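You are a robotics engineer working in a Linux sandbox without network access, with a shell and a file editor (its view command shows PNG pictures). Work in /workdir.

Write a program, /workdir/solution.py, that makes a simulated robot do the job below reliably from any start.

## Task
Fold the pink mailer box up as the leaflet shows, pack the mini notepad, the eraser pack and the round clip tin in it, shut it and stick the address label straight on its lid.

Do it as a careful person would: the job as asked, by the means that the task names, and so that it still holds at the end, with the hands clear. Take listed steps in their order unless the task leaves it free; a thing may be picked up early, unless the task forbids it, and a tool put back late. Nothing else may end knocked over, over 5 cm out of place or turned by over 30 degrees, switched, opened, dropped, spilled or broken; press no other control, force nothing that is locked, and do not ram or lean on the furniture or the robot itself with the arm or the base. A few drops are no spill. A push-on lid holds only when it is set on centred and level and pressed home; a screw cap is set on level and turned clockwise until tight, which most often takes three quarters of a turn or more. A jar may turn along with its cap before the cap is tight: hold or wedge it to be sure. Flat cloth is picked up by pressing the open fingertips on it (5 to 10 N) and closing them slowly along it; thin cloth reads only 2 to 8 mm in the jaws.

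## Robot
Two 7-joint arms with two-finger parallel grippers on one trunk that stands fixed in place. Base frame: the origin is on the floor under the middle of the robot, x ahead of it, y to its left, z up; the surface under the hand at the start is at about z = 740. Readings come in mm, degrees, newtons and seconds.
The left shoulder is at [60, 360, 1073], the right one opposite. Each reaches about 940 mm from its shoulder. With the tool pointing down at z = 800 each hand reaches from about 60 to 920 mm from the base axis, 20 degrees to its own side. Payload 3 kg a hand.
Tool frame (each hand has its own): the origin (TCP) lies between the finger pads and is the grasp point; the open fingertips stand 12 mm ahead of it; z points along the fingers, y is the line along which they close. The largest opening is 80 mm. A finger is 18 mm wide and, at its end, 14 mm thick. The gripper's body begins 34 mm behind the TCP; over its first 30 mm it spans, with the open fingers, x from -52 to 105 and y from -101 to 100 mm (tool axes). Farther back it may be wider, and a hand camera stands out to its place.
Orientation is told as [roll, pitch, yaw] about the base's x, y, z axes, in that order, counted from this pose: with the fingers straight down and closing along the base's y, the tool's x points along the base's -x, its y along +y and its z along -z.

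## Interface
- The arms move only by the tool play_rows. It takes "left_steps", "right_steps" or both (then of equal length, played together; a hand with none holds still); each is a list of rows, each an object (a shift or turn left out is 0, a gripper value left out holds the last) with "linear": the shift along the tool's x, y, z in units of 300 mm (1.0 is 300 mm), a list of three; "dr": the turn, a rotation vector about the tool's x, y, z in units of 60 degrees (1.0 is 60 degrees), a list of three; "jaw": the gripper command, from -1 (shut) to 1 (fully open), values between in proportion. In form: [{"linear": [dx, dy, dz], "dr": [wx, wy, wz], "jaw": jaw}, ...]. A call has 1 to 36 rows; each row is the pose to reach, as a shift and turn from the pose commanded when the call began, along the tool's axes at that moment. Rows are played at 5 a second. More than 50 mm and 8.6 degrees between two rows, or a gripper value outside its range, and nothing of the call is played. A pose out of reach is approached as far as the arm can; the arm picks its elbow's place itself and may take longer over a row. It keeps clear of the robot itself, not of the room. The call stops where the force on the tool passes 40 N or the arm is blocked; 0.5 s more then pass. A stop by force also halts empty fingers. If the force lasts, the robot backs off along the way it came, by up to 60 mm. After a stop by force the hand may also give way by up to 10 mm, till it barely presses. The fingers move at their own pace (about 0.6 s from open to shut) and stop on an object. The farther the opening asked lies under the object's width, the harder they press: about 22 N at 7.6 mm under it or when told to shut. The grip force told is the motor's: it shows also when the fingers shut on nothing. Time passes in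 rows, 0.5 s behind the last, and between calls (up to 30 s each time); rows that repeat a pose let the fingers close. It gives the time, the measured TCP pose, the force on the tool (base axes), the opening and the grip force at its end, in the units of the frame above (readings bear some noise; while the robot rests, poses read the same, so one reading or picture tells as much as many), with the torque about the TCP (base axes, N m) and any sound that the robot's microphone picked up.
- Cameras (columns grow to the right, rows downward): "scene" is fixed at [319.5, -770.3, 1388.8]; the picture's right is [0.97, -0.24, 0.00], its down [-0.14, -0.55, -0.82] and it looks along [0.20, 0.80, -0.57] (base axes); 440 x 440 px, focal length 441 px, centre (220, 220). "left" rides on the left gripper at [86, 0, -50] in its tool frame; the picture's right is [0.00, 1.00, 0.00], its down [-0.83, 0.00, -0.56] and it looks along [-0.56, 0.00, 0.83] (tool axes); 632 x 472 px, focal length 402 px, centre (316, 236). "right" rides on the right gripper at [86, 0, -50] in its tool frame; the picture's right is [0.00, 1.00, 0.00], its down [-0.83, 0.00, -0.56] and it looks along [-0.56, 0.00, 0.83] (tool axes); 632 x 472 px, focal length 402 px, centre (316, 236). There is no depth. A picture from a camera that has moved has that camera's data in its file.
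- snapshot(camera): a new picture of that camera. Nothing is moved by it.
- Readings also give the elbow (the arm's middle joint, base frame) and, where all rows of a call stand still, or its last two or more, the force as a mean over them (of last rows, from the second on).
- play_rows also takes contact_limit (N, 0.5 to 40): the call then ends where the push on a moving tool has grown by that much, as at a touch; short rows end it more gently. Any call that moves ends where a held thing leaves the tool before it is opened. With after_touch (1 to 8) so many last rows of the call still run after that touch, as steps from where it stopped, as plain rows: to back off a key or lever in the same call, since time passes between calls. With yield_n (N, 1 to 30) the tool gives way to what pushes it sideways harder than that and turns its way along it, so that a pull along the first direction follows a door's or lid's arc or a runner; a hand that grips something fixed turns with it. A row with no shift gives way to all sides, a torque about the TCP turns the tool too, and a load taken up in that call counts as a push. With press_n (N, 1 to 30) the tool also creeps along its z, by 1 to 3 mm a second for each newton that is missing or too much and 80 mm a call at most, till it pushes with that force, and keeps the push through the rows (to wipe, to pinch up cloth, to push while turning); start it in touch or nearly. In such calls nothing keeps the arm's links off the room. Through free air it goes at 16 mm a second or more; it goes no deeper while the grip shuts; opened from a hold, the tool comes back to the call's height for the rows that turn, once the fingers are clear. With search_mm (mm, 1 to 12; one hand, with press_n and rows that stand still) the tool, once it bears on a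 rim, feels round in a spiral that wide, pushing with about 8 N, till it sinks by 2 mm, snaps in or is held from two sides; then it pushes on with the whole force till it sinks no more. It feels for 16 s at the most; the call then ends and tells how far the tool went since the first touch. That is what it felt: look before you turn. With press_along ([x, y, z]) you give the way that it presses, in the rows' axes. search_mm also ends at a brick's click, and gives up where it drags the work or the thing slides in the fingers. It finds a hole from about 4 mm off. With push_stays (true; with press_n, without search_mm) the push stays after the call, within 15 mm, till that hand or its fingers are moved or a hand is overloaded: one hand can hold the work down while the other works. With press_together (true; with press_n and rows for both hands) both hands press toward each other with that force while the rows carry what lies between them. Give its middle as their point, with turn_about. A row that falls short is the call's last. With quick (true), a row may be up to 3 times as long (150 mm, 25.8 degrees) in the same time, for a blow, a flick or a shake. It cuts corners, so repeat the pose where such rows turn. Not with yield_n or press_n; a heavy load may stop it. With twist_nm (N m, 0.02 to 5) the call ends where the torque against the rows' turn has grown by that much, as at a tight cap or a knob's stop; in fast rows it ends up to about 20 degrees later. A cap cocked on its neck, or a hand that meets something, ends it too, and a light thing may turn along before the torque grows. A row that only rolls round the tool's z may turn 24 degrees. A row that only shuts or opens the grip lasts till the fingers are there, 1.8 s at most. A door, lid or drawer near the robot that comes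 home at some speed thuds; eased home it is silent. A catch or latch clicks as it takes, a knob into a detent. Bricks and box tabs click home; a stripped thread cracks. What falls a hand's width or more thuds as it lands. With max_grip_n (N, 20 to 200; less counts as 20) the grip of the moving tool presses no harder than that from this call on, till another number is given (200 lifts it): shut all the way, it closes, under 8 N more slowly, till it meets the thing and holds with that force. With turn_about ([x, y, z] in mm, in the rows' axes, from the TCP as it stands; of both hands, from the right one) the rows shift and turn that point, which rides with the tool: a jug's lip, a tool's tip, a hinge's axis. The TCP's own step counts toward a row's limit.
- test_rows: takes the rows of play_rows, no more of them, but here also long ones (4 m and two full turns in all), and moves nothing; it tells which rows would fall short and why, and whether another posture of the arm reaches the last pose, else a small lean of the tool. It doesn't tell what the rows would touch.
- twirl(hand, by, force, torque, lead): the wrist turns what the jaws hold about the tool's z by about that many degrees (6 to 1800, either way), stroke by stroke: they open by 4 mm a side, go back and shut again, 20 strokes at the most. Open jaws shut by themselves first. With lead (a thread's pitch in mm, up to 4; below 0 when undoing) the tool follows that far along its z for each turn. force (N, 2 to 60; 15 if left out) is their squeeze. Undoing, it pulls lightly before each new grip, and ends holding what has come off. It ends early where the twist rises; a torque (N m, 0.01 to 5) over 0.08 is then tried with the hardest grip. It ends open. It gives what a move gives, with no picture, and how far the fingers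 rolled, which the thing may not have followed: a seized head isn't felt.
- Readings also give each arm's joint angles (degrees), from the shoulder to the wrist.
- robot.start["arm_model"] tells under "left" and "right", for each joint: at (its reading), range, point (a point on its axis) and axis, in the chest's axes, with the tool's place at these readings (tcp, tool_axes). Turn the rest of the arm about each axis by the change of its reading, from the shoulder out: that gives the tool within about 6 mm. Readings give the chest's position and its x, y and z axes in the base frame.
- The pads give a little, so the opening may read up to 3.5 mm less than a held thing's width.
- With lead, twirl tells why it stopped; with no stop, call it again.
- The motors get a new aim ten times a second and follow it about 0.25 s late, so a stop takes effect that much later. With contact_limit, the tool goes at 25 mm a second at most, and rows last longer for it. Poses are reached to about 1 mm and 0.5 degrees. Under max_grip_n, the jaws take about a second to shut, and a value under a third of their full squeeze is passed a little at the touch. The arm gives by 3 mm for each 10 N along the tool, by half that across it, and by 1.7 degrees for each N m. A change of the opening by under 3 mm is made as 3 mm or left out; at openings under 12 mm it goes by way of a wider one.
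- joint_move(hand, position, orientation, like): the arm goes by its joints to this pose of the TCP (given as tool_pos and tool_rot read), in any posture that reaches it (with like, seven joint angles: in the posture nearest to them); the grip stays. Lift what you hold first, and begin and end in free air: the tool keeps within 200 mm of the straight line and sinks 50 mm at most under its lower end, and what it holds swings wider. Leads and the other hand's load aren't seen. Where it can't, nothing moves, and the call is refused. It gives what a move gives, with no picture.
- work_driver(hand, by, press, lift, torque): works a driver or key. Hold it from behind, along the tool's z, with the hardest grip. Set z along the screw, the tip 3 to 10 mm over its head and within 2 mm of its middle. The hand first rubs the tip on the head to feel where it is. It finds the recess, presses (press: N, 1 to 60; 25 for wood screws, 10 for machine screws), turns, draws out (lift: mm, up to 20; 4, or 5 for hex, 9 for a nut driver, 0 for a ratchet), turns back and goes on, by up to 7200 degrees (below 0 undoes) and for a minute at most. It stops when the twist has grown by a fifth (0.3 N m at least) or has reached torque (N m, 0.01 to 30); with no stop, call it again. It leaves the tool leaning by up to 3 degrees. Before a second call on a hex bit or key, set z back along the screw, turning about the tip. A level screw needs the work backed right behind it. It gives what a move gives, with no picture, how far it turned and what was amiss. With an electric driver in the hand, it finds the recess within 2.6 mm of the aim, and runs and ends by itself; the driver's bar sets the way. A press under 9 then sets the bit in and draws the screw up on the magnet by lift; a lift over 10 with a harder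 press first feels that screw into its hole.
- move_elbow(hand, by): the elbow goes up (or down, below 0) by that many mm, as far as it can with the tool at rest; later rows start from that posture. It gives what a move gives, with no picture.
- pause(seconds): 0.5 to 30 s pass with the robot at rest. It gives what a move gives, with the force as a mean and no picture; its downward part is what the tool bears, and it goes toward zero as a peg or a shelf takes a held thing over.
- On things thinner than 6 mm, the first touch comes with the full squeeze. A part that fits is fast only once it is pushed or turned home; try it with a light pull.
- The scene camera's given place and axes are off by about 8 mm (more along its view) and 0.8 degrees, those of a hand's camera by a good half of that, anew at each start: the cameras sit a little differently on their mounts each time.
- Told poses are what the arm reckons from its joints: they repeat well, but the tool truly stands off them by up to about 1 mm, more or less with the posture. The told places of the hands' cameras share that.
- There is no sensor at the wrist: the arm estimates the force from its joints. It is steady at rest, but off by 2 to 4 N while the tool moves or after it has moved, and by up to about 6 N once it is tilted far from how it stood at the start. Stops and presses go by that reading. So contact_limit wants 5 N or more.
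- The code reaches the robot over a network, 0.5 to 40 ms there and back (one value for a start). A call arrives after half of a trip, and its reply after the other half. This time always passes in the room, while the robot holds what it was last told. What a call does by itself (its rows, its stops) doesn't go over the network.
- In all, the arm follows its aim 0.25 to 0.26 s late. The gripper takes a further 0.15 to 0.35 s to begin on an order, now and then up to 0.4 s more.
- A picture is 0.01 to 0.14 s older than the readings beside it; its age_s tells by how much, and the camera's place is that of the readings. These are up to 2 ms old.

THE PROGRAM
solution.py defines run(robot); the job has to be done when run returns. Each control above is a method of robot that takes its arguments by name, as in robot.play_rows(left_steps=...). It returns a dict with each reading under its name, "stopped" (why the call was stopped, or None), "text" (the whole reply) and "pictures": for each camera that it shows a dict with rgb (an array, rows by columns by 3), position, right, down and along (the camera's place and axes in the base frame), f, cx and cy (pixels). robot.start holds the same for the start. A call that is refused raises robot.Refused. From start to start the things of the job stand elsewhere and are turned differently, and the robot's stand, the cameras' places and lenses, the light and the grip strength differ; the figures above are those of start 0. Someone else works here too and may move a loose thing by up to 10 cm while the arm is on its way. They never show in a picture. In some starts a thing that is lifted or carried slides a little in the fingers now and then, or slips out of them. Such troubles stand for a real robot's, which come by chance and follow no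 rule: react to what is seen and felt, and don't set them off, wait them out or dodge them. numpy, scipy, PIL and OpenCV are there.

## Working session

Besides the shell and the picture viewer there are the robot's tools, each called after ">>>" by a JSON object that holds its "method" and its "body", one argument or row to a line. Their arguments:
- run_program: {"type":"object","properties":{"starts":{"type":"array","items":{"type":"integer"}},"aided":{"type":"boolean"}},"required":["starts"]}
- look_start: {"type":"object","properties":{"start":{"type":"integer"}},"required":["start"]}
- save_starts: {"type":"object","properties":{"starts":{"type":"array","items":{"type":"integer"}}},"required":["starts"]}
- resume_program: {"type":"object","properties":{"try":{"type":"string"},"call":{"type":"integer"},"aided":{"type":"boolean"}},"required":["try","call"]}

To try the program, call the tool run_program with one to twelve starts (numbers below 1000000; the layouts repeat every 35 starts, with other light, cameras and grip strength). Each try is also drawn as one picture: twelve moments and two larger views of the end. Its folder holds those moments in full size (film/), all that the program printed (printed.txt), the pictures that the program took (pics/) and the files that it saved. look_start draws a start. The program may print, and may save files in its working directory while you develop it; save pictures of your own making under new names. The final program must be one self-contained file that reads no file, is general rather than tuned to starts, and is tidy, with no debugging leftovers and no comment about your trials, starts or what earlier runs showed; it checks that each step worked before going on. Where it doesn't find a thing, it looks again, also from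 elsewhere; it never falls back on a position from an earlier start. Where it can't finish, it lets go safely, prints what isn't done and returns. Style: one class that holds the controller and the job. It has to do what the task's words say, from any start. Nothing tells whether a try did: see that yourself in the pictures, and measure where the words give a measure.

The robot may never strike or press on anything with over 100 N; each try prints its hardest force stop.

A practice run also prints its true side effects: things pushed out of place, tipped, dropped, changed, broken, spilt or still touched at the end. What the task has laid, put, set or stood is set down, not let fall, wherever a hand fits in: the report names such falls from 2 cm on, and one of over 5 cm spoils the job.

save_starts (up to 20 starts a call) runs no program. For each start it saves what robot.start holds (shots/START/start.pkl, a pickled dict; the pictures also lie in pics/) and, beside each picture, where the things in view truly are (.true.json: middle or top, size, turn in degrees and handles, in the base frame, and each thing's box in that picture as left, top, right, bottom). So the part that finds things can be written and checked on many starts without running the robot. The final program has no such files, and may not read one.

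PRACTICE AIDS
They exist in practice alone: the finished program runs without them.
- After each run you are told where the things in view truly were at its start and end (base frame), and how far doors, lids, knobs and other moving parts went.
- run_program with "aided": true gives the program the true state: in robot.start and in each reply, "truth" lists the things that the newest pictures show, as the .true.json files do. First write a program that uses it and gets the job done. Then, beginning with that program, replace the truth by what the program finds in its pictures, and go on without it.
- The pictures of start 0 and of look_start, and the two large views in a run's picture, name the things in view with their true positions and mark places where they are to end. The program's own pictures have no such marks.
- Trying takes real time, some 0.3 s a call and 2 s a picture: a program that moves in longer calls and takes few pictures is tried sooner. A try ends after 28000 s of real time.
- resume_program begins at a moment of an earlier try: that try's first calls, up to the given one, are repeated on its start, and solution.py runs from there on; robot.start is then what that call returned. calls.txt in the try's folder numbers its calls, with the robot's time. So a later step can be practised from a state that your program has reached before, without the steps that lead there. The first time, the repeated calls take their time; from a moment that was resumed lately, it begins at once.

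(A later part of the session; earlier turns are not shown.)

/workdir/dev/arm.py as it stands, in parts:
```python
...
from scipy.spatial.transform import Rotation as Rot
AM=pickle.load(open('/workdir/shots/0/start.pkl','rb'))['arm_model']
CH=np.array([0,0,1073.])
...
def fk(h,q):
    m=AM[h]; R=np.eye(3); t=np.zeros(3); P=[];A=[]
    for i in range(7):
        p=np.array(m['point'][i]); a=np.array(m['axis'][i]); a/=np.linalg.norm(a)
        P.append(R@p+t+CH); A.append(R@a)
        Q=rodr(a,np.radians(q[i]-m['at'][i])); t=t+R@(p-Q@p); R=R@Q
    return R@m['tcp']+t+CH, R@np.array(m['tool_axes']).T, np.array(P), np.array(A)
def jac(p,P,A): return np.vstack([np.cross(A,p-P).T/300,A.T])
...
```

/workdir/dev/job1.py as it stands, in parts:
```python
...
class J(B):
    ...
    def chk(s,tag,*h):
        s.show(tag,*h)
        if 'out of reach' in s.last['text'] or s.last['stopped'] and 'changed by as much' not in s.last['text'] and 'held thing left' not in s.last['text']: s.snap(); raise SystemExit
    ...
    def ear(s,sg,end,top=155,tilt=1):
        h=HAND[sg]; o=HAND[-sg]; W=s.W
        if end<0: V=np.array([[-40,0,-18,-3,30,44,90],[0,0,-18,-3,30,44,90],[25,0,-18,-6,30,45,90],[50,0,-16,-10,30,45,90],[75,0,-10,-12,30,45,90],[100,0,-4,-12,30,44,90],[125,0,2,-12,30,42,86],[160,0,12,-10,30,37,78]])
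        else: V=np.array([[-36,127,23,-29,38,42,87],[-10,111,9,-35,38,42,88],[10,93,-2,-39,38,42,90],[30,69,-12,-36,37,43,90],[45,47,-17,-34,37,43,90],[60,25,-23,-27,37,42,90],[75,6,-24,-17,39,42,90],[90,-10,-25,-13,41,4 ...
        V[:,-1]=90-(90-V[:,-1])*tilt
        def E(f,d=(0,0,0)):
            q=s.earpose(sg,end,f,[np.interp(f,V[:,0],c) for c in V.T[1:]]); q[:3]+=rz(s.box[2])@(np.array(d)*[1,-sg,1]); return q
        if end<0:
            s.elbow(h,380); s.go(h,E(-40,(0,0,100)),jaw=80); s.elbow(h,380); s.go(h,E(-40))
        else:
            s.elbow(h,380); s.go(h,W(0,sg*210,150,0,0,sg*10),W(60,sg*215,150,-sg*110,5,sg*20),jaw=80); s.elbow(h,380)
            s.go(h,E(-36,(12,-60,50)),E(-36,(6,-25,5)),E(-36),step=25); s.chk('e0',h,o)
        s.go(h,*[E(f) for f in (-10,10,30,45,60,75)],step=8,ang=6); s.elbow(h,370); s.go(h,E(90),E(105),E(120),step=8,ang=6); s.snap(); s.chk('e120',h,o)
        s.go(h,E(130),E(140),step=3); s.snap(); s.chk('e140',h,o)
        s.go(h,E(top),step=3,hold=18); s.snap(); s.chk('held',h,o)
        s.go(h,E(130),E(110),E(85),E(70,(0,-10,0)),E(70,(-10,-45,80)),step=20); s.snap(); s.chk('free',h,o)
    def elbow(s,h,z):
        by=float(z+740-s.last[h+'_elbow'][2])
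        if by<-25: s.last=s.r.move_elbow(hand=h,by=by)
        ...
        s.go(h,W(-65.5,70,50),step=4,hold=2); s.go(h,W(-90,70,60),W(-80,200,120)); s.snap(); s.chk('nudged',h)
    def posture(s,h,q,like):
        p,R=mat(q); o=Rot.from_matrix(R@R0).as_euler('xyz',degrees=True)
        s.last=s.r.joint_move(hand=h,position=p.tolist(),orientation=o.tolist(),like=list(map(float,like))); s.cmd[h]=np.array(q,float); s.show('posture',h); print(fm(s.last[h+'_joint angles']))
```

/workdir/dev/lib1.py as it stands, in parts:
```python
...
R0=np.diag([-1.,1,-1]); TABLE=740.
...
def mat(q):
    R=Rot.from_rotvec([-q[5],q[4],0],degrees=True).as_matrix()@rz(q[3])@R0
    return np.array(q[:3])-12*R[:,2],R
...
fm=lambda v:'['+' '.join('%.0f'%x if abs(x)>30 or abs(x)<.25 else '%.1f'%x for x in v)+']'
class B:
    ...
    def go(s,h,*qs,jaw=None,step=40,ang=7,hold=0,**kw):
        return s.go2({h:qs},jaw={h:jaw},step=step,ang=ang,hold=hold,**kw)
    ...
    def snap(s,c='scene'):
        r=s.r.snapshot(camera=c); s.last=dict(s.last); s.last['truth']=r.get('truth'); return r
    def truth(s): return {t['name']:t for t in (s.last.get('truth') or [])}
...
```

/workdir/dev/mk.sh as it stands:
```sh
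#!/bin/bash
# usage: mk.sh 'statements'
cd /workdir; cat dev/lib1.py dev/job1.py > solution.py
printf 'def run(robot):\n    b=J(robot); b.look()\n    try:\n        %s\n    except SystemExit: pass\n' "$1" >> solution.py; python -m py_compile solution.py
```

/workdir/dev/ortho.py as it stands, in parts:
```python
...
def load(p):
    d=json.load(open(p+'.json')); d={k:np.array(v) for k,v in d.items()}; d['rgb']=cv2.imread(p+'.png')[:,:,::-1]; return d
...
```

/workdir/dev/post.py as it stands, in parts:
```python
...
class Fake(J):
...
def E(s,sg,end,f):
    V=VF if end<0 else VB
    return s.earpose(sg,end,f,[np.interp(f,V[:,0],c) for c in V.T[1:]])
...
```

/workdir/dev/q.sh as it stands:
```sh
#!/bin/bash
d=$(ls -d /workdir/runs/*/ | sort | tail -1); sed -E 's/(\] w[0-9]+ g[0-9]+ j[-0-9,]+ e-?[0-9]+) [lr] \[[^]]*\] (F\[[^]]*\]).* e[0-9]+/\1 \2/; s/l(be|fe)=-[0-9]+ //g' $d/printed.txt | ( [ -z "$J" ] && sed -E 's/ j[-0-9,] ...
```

```bash
cd /workdir; cat >> dev/arm.py <<'E'
def swivel(h,P):
    S=P[1]; a=P[5]-S; a/=np.linalg.norm(a); u=np.array([0,0,1.])-a*a[2]; u/=np.linalg.norm(u)
    v=np.cross(a,u)*(1 if h=='left' else -1); e=P[3]-S
    return np.degrees(np.arctan2(e@v,e@u))
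def iks(h,p,R,psi,q,it=25):
    q=np.array(q,float)
    for k in range(it):
        p0,Ra,P,A=fk(h,q); s0=swivel(h,P)
        e=np.r_[(p-p0)/300,Rot.from_matrix(R@Ra.T).as_rotvec(),np.radians(psi-s0)*.5]
        g=np.zeros(7)
        for i in range(5):
            Pi=P.copy(); d=1e-3
            for m in(3,5):
                if m>i: Pi[m]=P[m]+d*np.cross(A[i],P[m]-P[i])
            g[i]=np.radians(swivel(h,Pi)-s0)/d*.5
        J=np.vstack([jac(p0,P,A),g]); d=np.linalg.solve(J.T@J+1e-4*np.eye(7),J.T@e)
        d*=min(1,.3/max(abs(d).max(),1e-9)); q+=np.degrees(d)
        if abs(d).max()<1e-3: break
    return q,np.linalg.norm(e[:3])*300
E
cat > dev/post2.py <<'E'
from post import *
def path(s,sg):
    W=s.W
    P={'front':[E(s,sg,-1,f) for f in(-40,0,30,60,90,120,150)],'back':[E(s,sg,1,f) for f in(150,120,90,75,60,45,30,10,-10,-36)],
       'side':[W(-10,sg*290,0),W(-10,sg*230,50),W(-10,sg*130,70,0,0,sg*18),W(-10,sg*76,62,0,0,sg*14),W(-10,sg*90,20)]}
    return P
for box in([430,-50,0],[500,-50,0],[570,-50,0],[500,50,0],[570,50,0]):
  s=Fake(box); h='left'
  for psi in(-70,-40,0,40,80):
    o=''
    for n,qs in path(s,1).items():
        q=np.array([0,20,0,120,0,50,0.]); q0=s.W(0,150,150); Q=[]
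        for k in np.linspace(0,1,4): q,_=iks(h,*mat(q0),psi*k,q,8)
        for k in np.linspace(0,1,4): q,_=iks(h,*mat(q0+(qs[0]-q0)*k),psi,q,8)
        for p in qs: q,e=iks(h,*mat(p),psi,q); Q.append(q)
        Q=np.array(Q); o+=' %s j6>%.0f j4<%.0f j5<%.0f j7 %.0f..%.0f |'%(n,Q[:,5].min(),Q[:,3].max(),abs(Q[:,4]).max(),Q[:,6].min(),Q[:,6].max())
    print(box[:2],psi,o)
E
cd dev; python post2.py
```

```text
[430, -50] -70  front j6>52 j4<158 j5<121 j7 83..112 | back j6>23 j4<146 j5<133 j7 -82..117 | side j6>49 j4<148 j5<99 j7 75..92 |
[430, -50] -40  front j6>26 j4<156 j5<117 j7 74..124 | back j6>-1 j4<142 j5<145 j7 -105..136 | side j6>22 j4<148 j5<86 j7 76..88 |
[430, -50] 0  front j6>-35 j4<150 j5<157 j7 147..190 | back j6>5 j4<138 j5<315 j7 126..226 | side j6>3 j4<156 j5<60 j7 -17..42 |
[430, -50] 40  front j6>21 j4<153 j5<117 j7 -44..-19 | back j6>13 j4<141 j5<133 j7 -149..-18 | side j6>38 j4<148 j5<91 j7 -39..-5 |
[430, -50] 80  front j6>55 j4<157 j5<121 j7 -26..-10 | back j6>46 j4<146 j5<141 j7 -148..-9 | side j6>73 j4<148 j5<108 j7 -36..-9 |
[500, -50] -70  front j6>52 j4<150 j5<117 j7 75..104 | back j6>24 j4<136 j5<125 j7 -88..109 | side j6>50 j4<137 j5<94 j7 69..84 |
[500, -50] -40  front j6>27 j4<147 j5<110 j7 63..114 | back j6>-1 j4<132 j5<131 j7 -107..126 | side j6>25 j4<137 j5<78 j7 65..79 |
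[500, -50] 0  front j6>-6 j4<144 j5<118 j7 -2..138 | back j6>-1 j4<132 j5<319 j7 105..242 | side j6>10 j4<145 j5<49 j7 -12..37 |
[500, -50] 40  front j6>22 j4<145 j5<109 j7 -44..-18 | back j6>15 j4<131 j5<126 j7 -144..-18 | side j6>39 j4<137 j5<86 j7 -36..-5 |
[500, -50] 80  front j6>56 j4<149 j5<118 j7 -29..-19 | back j6>47 j4<136 j5<137 j7 -143..-12 | side j6>74 j4<137 j5<106 j7 -37..-11 |
[570, -50] -70  front j6>52 j4<140 j5<114 j7 67..95 | back j6>24 j4<124 j5<120 j7 -96..101 | side j6>52 j4<125 j5<90 j7 63..76 |
[570, -50] -40  front j6>27 j4<138 j5<104 j7 54..104 | back j6>1 j4<121 j5<112 j7 -109..114 | side j6>29 j4<126 j5<70 j7 54..69 |
[570, -50] 0  front j6>-6 j4<136 j5<90 j7 -6..111 | back j6>-79 j4<124 j5<266 j7 54..157 | side j6>17 j4<132 j5<40 j7 -8..33 |
[570, -50] 40  front j6>24 j4<137 j5<101 j7 -42..-16 | back j6>17 j4<121 j5<119 j7 -137..-16 | side j6>41 j4<126 j5<81 j7 -32..-4 |
[570, -50] 80  front j6>57 j4<139 j5<115 j7 -31..-19 | back j6>48 j4<126 j5<134 j7 -136..-13 | side j6>74 j4<125 j5<105 j7 -35..-11 |
[500, 50] -70  front j6>50 j4<158 j5<122 j7 67..91 | back j6>23 j4<142 j5<126 j7 -93..98 | side j6>51 j4<141 j5<95 j7 57..78 |
[500, 50] -40  front j6>25 j4<155 j5<117 j7 55..106 | back j6>-2 j4<139 j5<129 j7 -112..119 | side j6>25 j4<142 j5<80 j7 52..74 |
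[500, 50] 0  front j6>-2 j4<145 j5<327 j7 151..354 | back j6>1 j4<135 j5<323 j7 116..244 | side j6>8 j4<148 j5<50 j7 -24..27 |
[500, 50] 40  front j6>26 j4<153 j5<118 j7 -63..-30 | back j6>18 j4<140 j5<125 j7 -153..-39 | side j6>39 j4<142 j5<85 j7 -50..-20 |
[500, 50] 80  front j6>59 j4<158 j5<122 j7 -44..-32 | back j6>50 j4<145 j5<137 j7 -154..-27 | side j6>73 j4<141 j5<104 j7 -50..-23 |
[570, 50] -70  front j6>49 j4<147 j5<117 j7 60..85 | back j6>24 j4<130 j5<120 j7 -99..91 | side j6>52 j4<128 j5<91 j7 52..70 |
[570, 50] -40  front j6>24 j4<145 j5<110 j7 47..97 | back j6>-0 j4<128 j5<116 j7 -114..107 | side j6>29 j4<131 j5<72 j7 44..65 |
[570, 50] 0  front j6>-8 j4<138 j5<118 j7 -24..127 | back j6>-77 j4<130 j5<181 j7 54..167 | side j6>16 j4<135 j5<41 j7 -19..24 |
[570, 50] 40  front j6>27 j4<144 j5<109 j7 -59..-28 | back j6>19 j4<129 j5<117 j7 -146..-35 | side j6>41 j4<130 j5<80 j7 -44..-17 |
[570, 50] 80  front j6>60 j4<147 j5<118 j7 -45..-31 | back j6>50 j4<133 j5<134 j7 -146..-27 | side j6>74 j4<128 j5<103 j7 -47..-23 |
```

```bash
cd /workdir; python - <<'E'
s=open('dev/job1.py').read()
i=s.index('    def posture(')
s=s[:i]+'''    def fk(s,h,q):
        m=s.r.start['arm_model'][h] if 'arm_model' in s.r.start else AM[h]; R=np.eye(3); t=np.zeros(3); P=[]
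        for at,p,a,v in zip(m['at'],np.array(m['point']),np.array(m['axis']),q):
            P.append(R@p+t); Q=Rot.from_rotvec(a*(v-at),degrees=True).as_matrix(); t=t+R@(p-Q@p); R=R@Q
        a=P[5]-P[1]; a/=np.linalg.norm(a); u=np.array([0,0,1.])-a*a[2]; e=P[3]-P[1]
        return R@m['tcp']+t,R@np.array(m['tool_axes']).T,np.degrees(np.arctan2(e@np.cross(a,u)*(1 if h=='left' else -1),e@u))
    def swing(s,h,psi):
        q=np.array(s.last[h+'_joint angles'],float); p0,Ra,a0=s.fk(h,q)
        def err(q,a):
            p,R,b=s.fk(h,q); return np.r_[(p-p0)/5,Rot.from_matrix(R@Ra.T).as_rotvec(degrees=True),b-a]
        n=int(abs(psi-a0)/25+.6)
        for a in np.linspace(a0,psi,n+1)[1:]:
            for k in range(6):
                e=err(q,a); J=np.array([err(q+d,a)-e for d in np.eye(7)*.01]).T*100
                d=-np.linalg.solve(J.T@J+1e-3*np.eye(7),J.T@e); q+=d*min(1,20/abs(d).max())
            p,R=mat(s.cmd[h]); o=Rot.from_matrix(R@R0).as_euler('xyz',degrees=True)
            try: s.last=s.r.joint_move(hand=h,position=p.tolist(),orientation=o.tolist(),like=q.tolist())
            except s.r.Refused as e: print('refused',fm(q),e); break
        print('%.1f'%s.last['t'],'swing',h,'%.0f>%.0f'%(a0,s.fk(h,s.last[h+'_joint angles'])[2]),fm(q),fm(s.last[h+'_joint angles']))
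    def home(s,h):
        sg=1 if h=='left' else -1
        s.go(h,np.array([585,sg*300,1020,0,0,0.])); s.swing(h,0)
        try: s.last=s.r.joint_move(hand=h,position=[585,sg*300,1032],orientation=[0,0,0],like=[5,5,0,120,0,55,5])
        except s.r.Refused as e: print(e)
        print(fm(s.last[h+'_joint angles']))
'''
s=s.replace('''s.elbow(h,380); s.go(h,E(-40,(0,0,100)),jaw=80); s.elbow(h,380); s.go(h,E(-40))''','''s.go(h,W(-30,sg*230,150,0,0,sg*5),jaw=80); s.swing(h,65); s.go(h,E(-40,(0,0,100)),E(-40))''')
s=s.replace('''s.elbow(h,380); s.go(h,W(0,sg*210,150,0,0,sg*10),W(60,sg*215,150,-sg*110,5,sg*20),jaw=80); s.elbow(h,380)''','''s.go(h,W(0,sg*210,150,0,0,sg*10),W(60,sg*215,150,-sg*110,5,sg*20),jaw=80); s.swing(h,65)''')
s=s.replace('''step=8,ang=6); s.elbow(h,370); s.go(h,E(90),E(105),E(120),step=8,ang=6)''','''E(90),E(105),E(120),step=8,ang=6)''')
import pickle
am=pickle.load(open('shots/0/start.pkl','rb'))['arm_model']
s='AM='+repr({h:{k:am[h][k] for k in('at','point','axis','tcp','tool_axes')} for h in('left','right')})+'\n'+s
open('dev/job1.py','w').write(s)
E
grep -n "E(90)" dev/job1.py | cut -c1-200; dev/mk.sh "b.home('right'); b.ridgehold(-1); b.ear(1,-1,150,.25); b.ear(1,1,150,.25); b.side(1)"
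```

```text
87:        s.go(h,*[E(f) for f in (-10,10,30,45,60,75)],E(90),E(105),E(120),step=8,ang=6); s.snap(); s.chk('e120',h,o)
```

>>> {"method": "resume_program", "body": {
  "try": "058_start0",
  "call": 204,
  "aided": true
}}

```text
start 0: the program ran to its end; ended at 360 s after 11 calls; force stops 3, the hardest at 54 N; side effects: order box right roll is still touched; picture: runs/062_start0/film.png
truly, at the start (base frame, mm): pink mailer box middle [461.0, -8.0, 741.0], turned -100.0 degrees; mini notepad middle [459.0, 330.0, 748.0], turned -101.0 degrees; pink mailer box inside top [464.0, -9.0, 743.0], turned -100.0 degrees; eraser pack middle [623.0, 186.0, 748.0], turned -102.0 degrees; round clip tin middle [407.0, 236.0, 748.0], turned 23.0 degrees; address label middle [624.0, -355.0, 815.0], turned -104.0 degrees; pink mailer box right lid wing middle [619.0, -146.0, 741.0], turned to 0.0 degrees (shut 90.0, open 0.0); pink mailer box right back ear middle [528.0, -137.0, 741.0], turned to 0.0 degrees (shut 90.0, open 0.0); pink mailer box lid middle [638.0, -40.0, 741.0], turned to -0.0 degrees (shut 90.0, open 0.0); pink mailer box right outer wall middle [438.0, -134.0, 741.0], turned to -0.0 degrees (shut 90.0, open 0.0); pink mailer box back wall middle [550.0, -24.0, 741.0], turned to -0.0 degrees (shut 90.0, open 0.0); pink mailer box right wall top middle [431.0, -171.0, 741.0], turned to 0.0 degrees (shut 90.0, open 0.0); label feeder middle [666.0, -365.0, 777.0], turned -104.0 degrees; pink mailer box right inner wall middle [424.0, -208.0, 741.0], turned to 0.0 degrees (shut 90.0, open 0.0); pink mailer box tuck flap middle [722.0, -56.0, 741.0], turned to -0.0 degrees (shut 90.0, open 0.0); pink mailer box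 right front ear middle [352.0, -105.0, 741.0], turned to -0.0 degrees (shut 90.0, open 0.0)
truly, at the end (base frame, mm): pink mailer box middle [452.0, 19.0, 741.0], turned -99.0 degrees; mini notepad middle [459.0, 330.0, 748.0], turned -101.0 degrees; pink mailer box inside top [456.0, 19.0, 743.0], turned -99.0 degrees; eraser pack middle [623.0, 186.0, 748.0], turned -102.0 degrees; round clip tin middle [396.0, 239.0, 748.0], turned 25.0 degrees; address label middle [624.0, -355.0, 815.0], turned -104.0 degrees; pink mailer box right wall top middle [438.0, -69.0, 811.0], turned to 89.2 degrees (shut 90.0, open 0.0); pink mailer box right outer wall middle [437.0, -73.0, 776.0], turned to 90.3 degrees (shut 90.0, open 0.0); pink mailer box right front ear middle [406.0, -64.0, 775.0], turned to 90.0 degrees (shut 90.0, open 0.0); pink mailer box right inner wall middle [438.0, -66.0, 777.0], turned to 90.2 degrees (shut 90.0, open 0.0); pink mailer box right lid wing middle [488.0, -96.0, 865.0], turned to 0.1 degrees (shut 90.0, open 0.0); pink mailer box left lid wing middle [523.0, 117.0, 865.0], turned to 0.1 degrees (shut 90.0, open 0.0); pink mailer box left front ear middle [406.0, 142.0, 774.0], turned to -18.4 degrees (shut 90.0, open 0.0); pink mailer box left wall top middle [479.0, 183.0, 742.0], turned to 0.3 degrees (shut 90.0, open 0.0); pink mailer box left inner wall middle [485.0, 220.0, 742.0], turned to 0.3 degrees (shut 90.0, open 0.0); pink mailer box left outer wall middle [473.0, 146.0, 741.0], turned to -0.0 degrees (shut 90.0, open 0.0)
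truly, parts that move: pink mailer box right lid wing turns from 90 (shut) to 0 (open) degrees: 0 at the start, 0 to 0.1 on the way, 0.1 at the end; pink mailer box right back ear turns from 90 (shut) to 0 (open) degrees: 0 at the start, 0 to 0 on the way, 0 at the end; pink mailer box lid turns from 90 (shut) to 0 (open) degrees: -0 at the start, -0 to 4.1 on the way, 3.7 at the end; pink mailer box right outer wall turns from 90 (shut) to 0 (open) degrees: -0 at the start, -0 to 90.3 on the way, 90.3 at the end; pink mailer box back wall turns from 90 (shut) to 0 (open) degrees: -0 at the start, -0 to 88.2 on the way, 88.2 at the end; pink mailer box right wall top turns from 90 (shut) to 0 (open) degrees: 0 at the start, 0 to 89.2 on the way, 89.2 at the end; pink mailer box right inner wall turns from 90 (shut) to 0 (open) degrees: 0 at the start, 0 to 99.6 on the way, 90.2 at the end; pink mailer box tuck flap turns from 90 (shut) to 0 (open) degrees: -0 at the start, -0 to 1 on the way, 0.4 at the end
351.9 swing right 70>3 [-70 -0 76 125 0.3 56 6.2] [-70 -2.9 76 125 3.3 56 4.0]
[-26.7 -0.9 33 125 0.6 55 5.9]
   | stopped in row 11 (right hand): the force on the tool passed its limit at 40 N (the readings are from after the stop); the commanded pose is now the measured one
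   | stopped in row 5 (right hand): the force on the tool passed its limit at 51 N (the readings are from after the stop); the commanded pose is now the measured one
   | stopped in row 2 (right hand): the force on the tool passed its limit at 54 N (the readings are from after the stop); the commanded pose is now the measured one
360.0 ridge r [-11.0 -108 66 1.2 -0.7 -5.6] F[-1.2 1.6 6.3] w79 g0 j-10,16,38,152,-26,12,61 e620 lbe=-20 lfe=-18 rfe=90 riw=90 row=90 rwt=89 box[452 19.0 741],-9,0
```

```bash
cd /workdir; dev/mk.sh "b.home('right'); b.go('right',b.W(-30,-300,250),b.W(-30,-250,130)); b.swing('right',-30); b.ridgehold(-1); b.ear(1,-1,150,.25); b.ear(1,1,150,.25); b.side(1)"
```

```text
(no output)
```

>>> {"method": "resume_program", "body": {
  "try": "058_start0",
  "call": 204,
  "aided": true
}}

```text
start 0: the program ran to its end; ended at 494 s after 106 calls; force stops 0; side effects: none; picture: runs/063_start0/film.png
truly, at the start (base frame, mm): pink mailer box middle [461.0, -8.0, 741.0], turned -100.0 degrees; mini notepad middle [459.0, 330.0, 748.0], turned -101.0 degrees; pink mailer box inside top [464.0, -9.0, 743.0], turned -100.0 degrees; eraser pack middle [623.0, 186.0, 748.0], turned -102.0 degrees; round clip tin middle [407.0, 236.0, 748.0], turned 23.0 degrees; address label middle [624.0, -355.0, 815.0], turned -104.0 degrees; pink mailer box right lid wing middle [619.0, -146.0, 741.0], turned to 0.0 degrees (shut 90.0, open 0.0); pink mailer box right back ear middle [528.0, -137.0, 741.0], turned to 0.0 degrees (shut 90.0, open 0.0); pink mailer box lid middle [638.0, -40.0, 741.0], turned to -0.0 degrees (shut 90.0, open 0.0); pink mailer box right outer wall middle [438.0, -134.0, 741.0], turned to -0.0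 degrees (shut 90.0, open 0.0); pink mailer box back wall middle [550.0, -24.0, 741.0], turned to -0.0 degrees (shut 90.0, open 0.0); pink mailer box right wall top middle [431.0, -171.0, 741.0], turned to 0.0 degrees (shut 90.0, open 0.0); label feeder middle [666.0, -365.0, 777.0], turned -104.0 degrees; pink mailer box right inner wall middle [424.0, -208.0, 741.0], turned to 0.0 degrees (shut 90.0, open 0.0); pink mailer box tuck flap middle [722.0, -56.0, 741.0], turned to -0.0 degrees (shut 90.0, open 0.0); pink mailer box right front ear middle [352.0, -105.0, 741.0], turned to -0.0 degrees (shut 90.0, open 0.0)
truly, at the end (base frame, mm): pink mailer box middle [442.0, -14.0, 741.0], turned -101.0 degrees; pink mailer box inside top [446.0, -15.0, 743.0], turned -101.0 degrees; eraser pack middle [623.0, 186.0, 748.0], turned -102.0 degrees; address label middle [624.0, -355.0, 815.0], turned -104.0 degrees; pink mailer box left lid wing middle [518.0, 80.0, 865.0], turned to -1.3 degrees (shut 90.0, open 0.0); pink mailer box lid middle [496.0, -25.0, 865.0], turned to 3.6 degrees (shut 90.0, open 0.0); pink mailer box left front ear middle [429.0, 82.0, 774.0], turned to 85.4 degrees (shut 90.0, open 0.0); pink mailer box left back ear middle [491.0, 69.0, 775.0], turned to 87.7 degrees (shut 90.0, open 0.0); pink mailer box tuck flap middle [493.0, -24.0, 951.0], turned to 0.4 degrees (shut 90.0, open 0.0); pink mailer box right lid wing middle [475.0, -130.0, 865.0], turned to 0.1 degrees (shut 90.0, open 0.0); pink mailer box right wall top middle [424.0, -102.0, 811.0], turned to 87.9 degrees (shut 90.0, open 0.0); pink mailer box front wall middle [387.0, -3.0, 776.0], turned to 90.8 degrees (shut 90.0, open 0.0); pink mailer box left outer wall middle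 [467.0, 112.0, 742.0], turned to 0.1 degrees (shut 90.0, open 0.0); pink mailer box back wall middle [498.0, -25.0, 776.0], turned to 88.8 degrees (shut 90.0, open 0.0); pink mailer box right outer wall middle [423.0, -106.0, 776.0], turned to 89.6 degrees (shut 90.0, open 0.0); pink mailer box right inner wall middle [425.0, -99.0, 777.0], turned to 91.5 degrees (shut 90.0, open 0.0)
truly, parts that move: pink mailer box right lid wing turns from 90 (shut) to 0 (open) degrees: 0 at the start, 0 to 0.1 on the way, 0.1 at the end; pink mailer box right back ear turns from 90 (shut) to 0 (open) degrees: 0 at the start, 0 to 90 on the way, 90 at the end; pink mailer box lid turns from 90 (shut) to 0 (open) degrees: -0 at the start, -0 to 4.1 on the way, 3.6 at the end; pink mailer box right outer wall turns from 90 (shut) to 0 (open) degrees: -0 at the start, -0 to 90.4 on the way, 89.6 at the end; pink mailer box back wall turns from 90 (shut) to 0 (open) degrees: -0 at the start, -0 to 88.8 on the way, 88.8 at the end; pink mailer box right wall top turns from 90 (shut) to 0 (open) degrees: 0 at the start, 0 to 89.1 on the way, 87.9 at the end; pink mailer box right inner wall turns from 90 (shut) to 0 (open) degrees: 0 at the start, 0 to 99.7 on the way, 91.5 at the end; pink mailer box tuck flap turns from 90 (shut) to 0 (open) degrees: -0 at the start, -0 to 1 on the way, 0.4 at the end
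-11,0
455.6 shut l [-8.8 89 31 0 -0 0.3] F[0.4 -0.7 -2.0] w3 g22 j-76,-51,119,133,73,46,-22 e501 bw=89 fw=89 lfe=89 ld=4 rfe=90 riw=91 row=90 rwt=88 box[443 -13.0 742],-12,0
459.7 j12 l [-9.2 89 20.8 0 -0 0.3] F[-0 1.2 -1.2] w12 g0 j-77,-52,120,132,74,45,-23 e495 bw=89 fw=89 lfe=85 ld=4 rfe=90 riw=91 row=90 rwt=88 box[442 -13.0 741],-12,0
461.1 j12 l [-9.1 89 17.0 0 -0 0.3] F[-0.6 0.8 -0.3] w12 g0 j-78,-52,121,132,75,45,-24 e493 bw=89 fw=89 lfe=85 ld=4 rfe=90 riw=91 row=90 rwt=88 box[442 -13.0 741],-12,0
462.4 j12 l [-8.3 89 15.7 0.3 0 0] F[0 1.0 3.7] w12 g0 j-78,-52,121,132,75,45,-23 e492 bw=89 fw=90 lfe=85 ld=4 rfe=90 riw=92 row=90 rwt=88 box[442 -13.0 741],-12,0
468.3 j7 l [-9.0 88 20.5 0 -0 0.3] F[-0 1.3 -0] w7 g0 j-77,-52,120,132,75,45,-23 e495 bw=89 fw=90 lfe=87 ld=4 rfe=90 riw=92 row=90 rwt=88 box[442 -13.0 741],-11,0
469.7 j7 l [-9.0 88 16.9 0 -0 0.3] F[-0 1.0 -0] w7 g0 j-78,-52,121,132,75,45,-23 e493 bw=89 fw=90 lfe=87 ld=4 rfe=90 riw=92 row=90 rwt=88 box[442 -13.0 741],-11,0
471.0 j7 l [-8.7 88 15.4 0.3 0 0.3] F[0.3 -0.4 3.4] w7 g0 j-78,-52,121,132,75,45,-23 e492 bw=89 fw=91 lfe=87 ld=4 rfe=90 riw=92 row=90 rwt=88 box[442 -13.0 741],-11,0
476.7 j7 l [-8.8 89 20.7 0 -0 0.3] F[-0 0.8 -0.6] w7 g0 j-77,-52,120,132,75,45,-23 e495 bw=89 fw=91 lfe=85 ld=4 rfe=90 riw=92 row=90 rwt=88 box[442 -13.0 741],-11,0
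478.1 j7 l [-8.9 89 16.9 0 -0 0.3] F[-0.4 0.9 -0] w7 g1 j-78,-52,121,132,75,45,-24 e493 bw=89 fw=91 lfe=85 ld=4 rfe=90 riw=92 row=90 rwt=88 box[442 -13.0 741],-11,0
479.4 j7 l [-8.9 89 15.7 0 0 0.3] F[-0.5 1.2 1.4] w7 g0 j-78,-52,121,132,75,45,-24 e492 bw=89 fw=91 lfe=85 ld=4 rfe=90 riw=92 row=90 rwt=88 box[442 -13.0 741],-11,0
485.1 j6 l [-9.3 88 20.5 0 -0 0.3] F[-0 0.8 -1.8] w7 g0 j-77,-52,120,132,75,45,-23 e495 bw=89 fw=91 lfe=86 ld=4 rfe=90 riw=92 row=90 rwt=88 box[442 -14.0 741],-11,0
486.5 j6 l [-9.3 88 16.8 0 -0 0.3] F[0.5 1.0 -2.2] w7 g0 j-78,-52,121,132,75,45,-23 e493 bw=89 fw=91 lfe=86 ld=4 rfe=90 riw=92 row=90 rwt=88 box[442 -14.0 741],-11,0
487.8 j6 l [-8.9 88 15.5 0 -0 0.3] F[0.6 1.3 1.2] w7 g0 j-78,-52,121,132,75,45,-24 e492 bw=89 fw=91 lfe=86 ld=4 rfe=90 riw=92 row=90 rwt=88 box[442 -14.0 741],-11,0
491.5 open l [-9.2 89 31 0 -0 0.3] F[-0.6 1.2 -2.2] w23 g0 j-76,-51,118,133,73,46,-22 e501 bw=89 fw=91 lbe=88 lfe=85 ld=4 rfe=90 riw=92 row=90 rwt=88 box[442 -14.0 741],-11,0
494.2 up l [-9.2 83 130 0 -0 0.3] F[-0.8 0.5 -1.9] w40 g0 j-64,-44,101,136,59,52,-14 e550 bw=89 fw=91 lbe=88 lfe=85 ld=4 rfe=90 row=90 rwt=88 box[442 -14.0 741],-11,0
```

```bash
cd /workdir; dev/q.sh 1 34 175 | sed -E 's/rfe=[0-9]+ |riw=[0-9]+ |row=[0-9]+ |rwt=[0-9]+ //g'; grep -n "" runs/063_start0/calls.txt | sed -n '240,256p' | tr '\n' ' '
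```

```text
351.9 swing right 70>3 [-72 -0 78 125 0.3 56 6.0] [-70 -3.3 76 126 3.7 55 4.0]
[-6.2 -0.8 12.6 126 0 55 6.6]
361.4 swing right 6>-31 [78 -32 -71 165 -52 39 66] [78 -33 -72 165 -54 40 68]
366.2 ridge r [-11.1 -116 25.2 0 -0.4 -1.6] F[-3.6 -1.3 23.0] w79 g0 bw=88 fw=88 box[444 -11.0 741],-11,0
373.8 swing left -37>61 [-68 -65 86 146 76 74 -43] [-68 -60 87 146 74 71 -42]
380.3 e120 l [-10.7 123 21.1 0 0.9 12.0] F[-1.0 3.1 -2.4] w80 g0 F[-1.4 -2.1 26.4] lfe=120 box[444 -11.0 741],-11,0
382.1 e140 l [-22.9 113 21.2 0 6.1 11.2] F[-0 2.2 1.0] w80 g0 F[-0.8 -2.0 25.3] lfe=140 box[444 -11.0 741],-11,0
386.9 held l [-28.7 111 21.4 0 8.8 10.5] F[-0.5 2.4 0] w80 g0 F[-1.2 -2.2 25.8] fw=89 lfe=149 box[444 -11.0 741],-11,0
389.6 free l [-33 204 99 0 -11.3 11.4] F[0 -0 -3.4] w80 g0 F[-1.0 -2.2 26.2] bw=88 fw=89 lfe=85 box[444 -11.0 741],-11,0
395.1 swing left 53>61 [-92 -65 93 125 81 91 -155] [-92 -61 94 125 79 88 -155]
397.9 e0 l [126 91 38 -127 23.0 28.9] F[-2.3 2.7 -1.6] w80 g0 F[-1.2 -0.8 25.7] bw=88 fw=89 ld=4 box[444 -11.0 741],-11,0
407.4 e120 l [7.4 123 37 6.9 -19.5 3.5] F[-0.5 2.5 -1.6] w80 g0 F[-0.7 -0.3 25.2] lbe=122 lfe=85 box[444 -11.0 741],-11,0
409.5 e140 l [25.1 115 39 -0.6 -23.9 2.0] F[-1.9 2.5 -1.9] w80 g0 F[-0.9 -1.0 25.5] lbe=142 lfe=85 box[444 -11.0 742],-11,0
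414.5 held l [34 112 40 -4.5 -27.0 2.0] F[-0.8 0.4 -0] w80 g0 F[-0.8 -0.4 25.0] lbe=153 lfe=85 llw=-2 box[445 -11.0 741],-11,0
418.4 free l [28.0 201 109 -12.2 -23.7 20.2] F[-0.9 0.8 -1.3] w80 g0 F[-0 1.5 21.6] bw=89 fw=89 lbe=88 box[445 -10.0 742],-11,0
421.0 down l [-8.9 293 14.4 0 0 -2.1] F[0.6 4.2 13.3] w63 g1 F[-1.5 1.8 25.4] bw=89 fw=89 ld=4 box[445 -10.0 742],-11,0
426.3 edge l [-11.3 275 15.6 -0.3 -0 -0.4] F[-0 2.1 1.9] w62 g0 F[-1.7 2.0 25.3] bw=89 fw=89 ld=4 box[445 -10.0 742],-11,0
427.4 press l [-11.5 272 15.8 -0.3 -0 -0.4] F[-0 2.1 2.1] w62 g1 F[-1.7 2.1 25.1] bw=89 fw=89 ld=4 box[445 -10.0 742],-11,0
[-9.1 14.5]
430.5 27 l [-9.8 262 45 0 0 0] F[-2.1 1.2 -2.0] w62 g0 F[-1.7 2.1 25.3] bw=89 fw=89 ld=4 box[445 -10.0 742],-11,0
432.7 45 l [-8.9 249 60 0 -0 0] F[-1.3 0.7 -1.5] w62 g0 F[-1.6 2.0 25.3] bw=89 fw=89 ld=4 box[445 -10.0 742],-11,0
434.7 68 l [-9.7 229 69 0 -0 0] F[-0 0.7 -1.1] w62 g0 F[-1.5 1.9 24.9] bw=89 fw=89 lbe=88 box[445 -10.0 742],-11,0
436.9 90 l [-9.9 203 71 0 -0 0] F[-1.7 1.4 -1.6] w62 g0 F[-1.4 2.1 25.1] fw=89 lbe=88 lfe=85 box[445 -10.0 742],-11,0
438.6 a25 l [-9.9 196 78 -0 -0 8.0] F[-1.7 0.6 -2.8] w62 g0 F[-1.2 2.3 24.5] fw=89 lfe=85 box[445 -10.0 742],-11,0
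441.2 a65 l [-9.8 131 88 0 -0 18.1] F[-0.7 0.8 -2.1] w62 g0 F[-1.6 2.2 26.2] lbe=88 lfe=85 rbe=90 box[445 -10.0 742],-11,0
443.2 a90 l [-9.5 91 72 0 -0 18.1] F[-1.4 1.7 -1.6] w62 g0 F[-1.6 2.1 25.7] fw=89 lbe=88 lfe=85 ld=4 rbe=90 box[445 -10.0 742],-11,0
445.6 190 l [-9.0 75 62 0 -0 14.2] F[-1.5 1.3 -1.1] w48 g0 F[-1.6 2.0 25.7] bw=89 fw=89 lbe=88 lfe=85 ld=4 rbe=90 box[445 -10.0 742],-11,0
450.3 225 l [-9.2 73 31 0 -0 0.4] F[0.5 0.9 -1.1] w44 g0 F[-2.6 1.8 1.5] bw=89 fw=89 lbe=88 lfe=86 ld=4 box[444 -11.0 741],-11,0
453.4 j18 l [-8.8 85 31 0 -0 0.4] F[-0 -0.4 -1.7] w18 g0 F[-2.7 1.7 1.4] bw=89 fw=89 lbe=88 lfe=85 ld=4 box[444 -12.0 741],-11,0
455.6 shut l [-8.8 89 31 0 -0 0.3] F[0.4 -0.7 -2.0] w3 g22 bw=89 fw=89 lfe=89 ld=4 box[443 -13.0 742],-12,0
459.7 j12 l [-9.2 89 20.8 0 -0 0.3] F[-0 1.2 -1.2] w12 g0 bw=89 fw=89 lfe=85 ld=4 box[442 -13.0 741],-12,0
461.1 j12 l [-9.1 89 17.0 0 -0 0.3] F[-0.6 0.8 -0.3] w12 g0 bw=89 fw=89 lfe=85 ld=4 box[442 -13.0 741],-12,0
462.4 j12 l [-8.3 89 15.7 0.3 0 0] F[0 1.0 3.7] w12 g0 bw=89 fw=90 lfe=85 ld=4 box[442 -13.0 741],-12,0
468.3 j7 l [-9.0 88 20.5 0 -0 0.3] F[-0 1.3 -0] w7 g0 bw=89 fw=90 lfe=87 ld=4 box[442 -13.0 741],-11,0
240:240 414.5 s play_rows 241:241 414.5 s snapshot 242:242 418.4 s play_rows 243:243 418.4 s snapshot 244:244 421.0 s play_rows 245:245 422.0 s play_rows 246:246 422.9 s play_rows 247:247 426.3 s play_rows 248:248 427.4 s play_rows 249:249 430.5 s play_rows 250:250 430.6 s snapshot 251:251 432.7 s play_rows 252:252 432.7 s snapshot 253:253 434.7 s play_rows 254:254 434.7 s snapshot 255:255 436.9 s play_rows 256:256 436.9 s snapshot 
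```

```bash
cd /workdir; cat dev/maps.py dev/ortho.py; ls view | head -50
```

```text
import pickle,json,cv2,numpy as np,sys
sys.path.insert(0,'dev')
from ortho import proj
sc=0.3
X,Y=np.meshgrid(np.arange(1150,100,-1/sc),np.arange(600,-750,-1/sc),indexing='ij')
P=np.stack([X,Y,np.full_like(X,741)],-1)
ims=[]
for s in range(35):
    d=pickle.load(open(f'shots/{s}/start.pkl','rb'))
    im=np.zeros(X.shape+(3,),np.uint8)
    for c in ('scene',):
        p=d['pictures'][c]; m=(proj(p,P)-.5).astype(np.float32)
        o=cv2.remap(np.ascontiguousarray(p['rgb'][:,:,::-1]),m[...,0],m[...,1],cv2.INTER_LINEAR)
        im=np.where((o.sum(2)>0)[...,None],o,im)
    im=np.ascontiguousarray(im)
    px=lambda x,y:(int((600-y)*sc),int((1150-x)*sc))
    for y in(360,-360): cv2.circle(im,px(60,y),int(830*sc),(255,255,0),1)
    cv2.drawMarker(im,px(500,0),(0,255,0),0,10)
    cv2.putText(im,str(s),(3,20),0,.7,(0,255,255),2); ims.append(im)
ims.append(np.zeros_like(im))
for g in range(2):
    I=ims[g*18:g*18+18]+[np.zeros_like(im)]*2
    cv2.imwrite(f'view/m{g}.png',np.vstack([np.hstack(I[i*5:i*5+5]) for i in range(4)]))
import json,cv2,numpy as np
def load(p):
    d=json.load(open(p+'.json')); d={k:np.array(v) for k,v in d.items()}; d['rgb']=cv2.imread(p+'.png')[:,:,::-1]; return d
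def proj(c,P):
    Q=P-c['position']; z=Q@c['along']
    return np.stack([c['cx']+c['f']*(Q@c['right'])/z,c['cy']+c['f']*(Q@c['down'])/z],-1)
def ortho(c,o,yaw,xr,yr,sc,z):
    a=np.radians(yaw); X=np.array([np.cos(a),np.sin(a),0]);Y=np.array([-np.sin(a),np.cos(a),0])
    u,v=np.meshgrid(np.arange(xr[0],xr[1],1/sc),np.arange(yr[1],yr[0],-1/sc))
    P=np.array([o[0],o[1],z])+u[...,None]*X+v[...,None]*Y
    m=(proj(c,P)-0.5).astype(np.float32)
    return cv2.remap(np.ascontiguousarray(c['rgb'][:,:,::-1]),m[...,0],m[...,1],cv2.INTER_CUBIC)
if __name__=='__main__':
    ims=[ortho(load('runs/003_start0/pics/'+n),(461,-8),-100.3,(0,260),(-140,320),3,743) for n in('018_right','021_right')]
    for im in ims:
        for x in range(0,260,20): cv2.putText(im,str(x),(x*3,12),0,.4,(0,255,255)); im[14::6,x*3]=(0,255,255)
        for y in range(-120,320,20): cv2.putText(im,str(y),(0,(320-y)*3),0,.4,(0,255,255)); im[(320-y)*3,::6]=(0,255,255)
    cv2.imwrite('view/a.png',np.hstack(ims))
a.png
b.png
c.png
m0.png
m1.png
sheet0.png
sheet1.png
sheet2.png
```

View /workdir/view/m0.png

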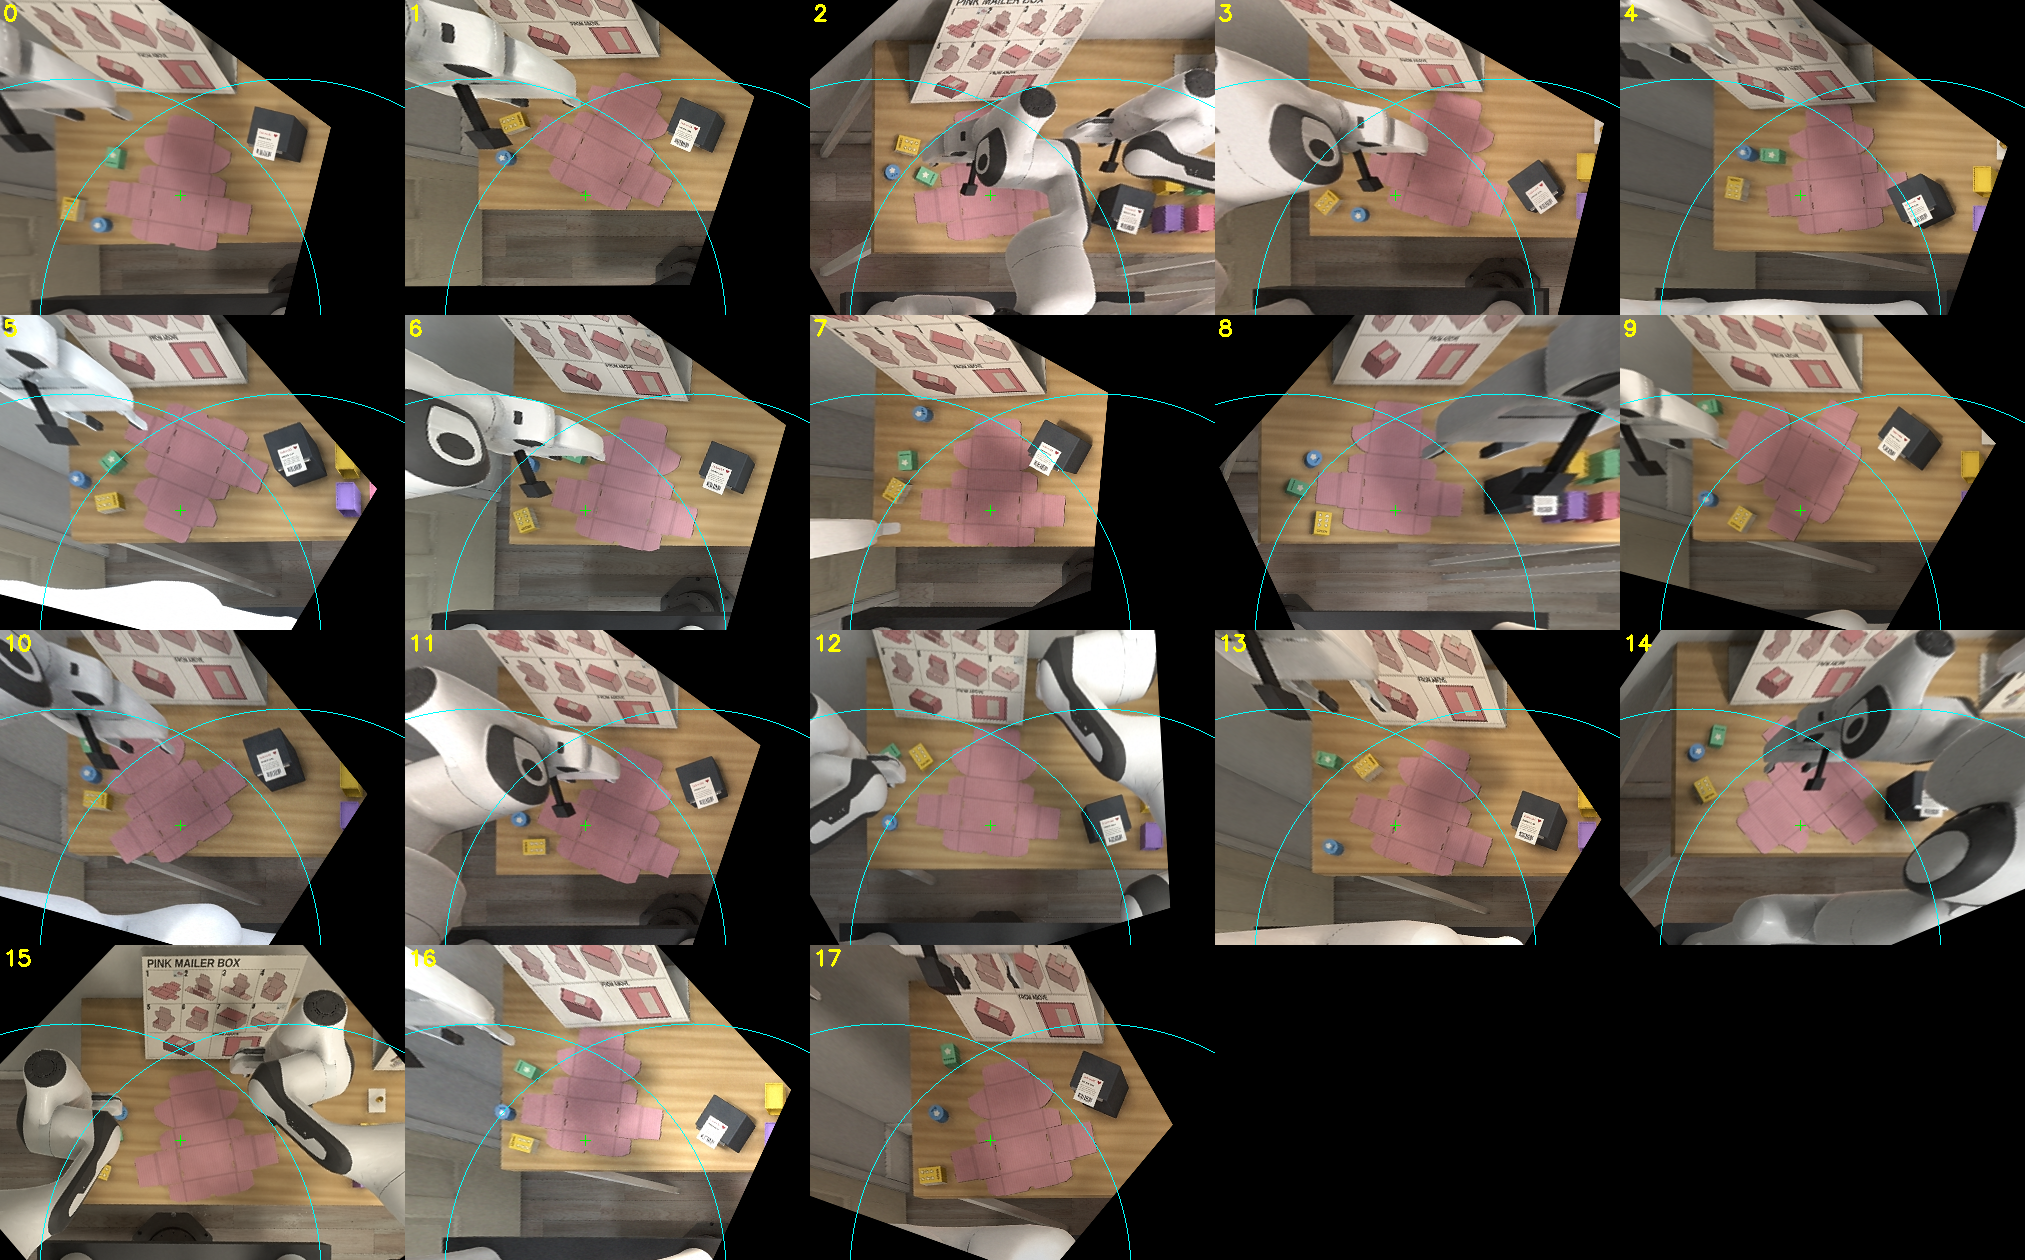

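```bash
cd /workdir; python - <<'E'
import json
for t in json.load(open('shots/0/pics/000_scene.true.json')) if isinstance(json.load(open('shots/0/pics/000_scene.true.json')),list) else []:
    if 'now' not in t: print({k:v for k,v in t.items() if k!='box'})
s=open('dev/job1.py').read()
s+='''    def pick(s,name,z=8):
        h='left'
        for c in('scene','left','right'):
            s.snap(c)
            if name in s.truth(): break
        t=s.truth()[name]; x,y,_=t['centre']; yaw=0 if 'tin' in name else (t['yaw']+180)%180-90
        q=s.cmd[h].copy(); q[2]=max(q[2],860)
        s.go(h,q,[x,y,860,yaw,0,0],[x,y,740+z,yaw,0,0],jaw=76); s.go(h,s.cmd[h],jaw=0,hold=5); s.go(h,[x,y,860,yaw,0,0]); s.chk('picked',h)
    def park(s,name,x,y):
        h='left'; s.pick(name); yaw=s.cmd[h][3]
        s.go(h,[x,y,860,yaw,0,0],[x,y,760,yaw,0,0]); s.go(h,[x,y,748.5,yaw,0,0],step=6,hold=1); s.go(h,s.cmd[h],jaw=72,hold=3); s.go(h,[x,y,860,yaw,0,0]); s.chk('parked',h)
'''
open('dev/job1.py','w').write(s)
E
dev/mk.sh "b.park('round clip tin',700,300); b.park('mini notepad',610,330); b.go('left',b.W(-10,280,130)); b.swing('left',65); b.side(1)"
```

```text
(no output)
```

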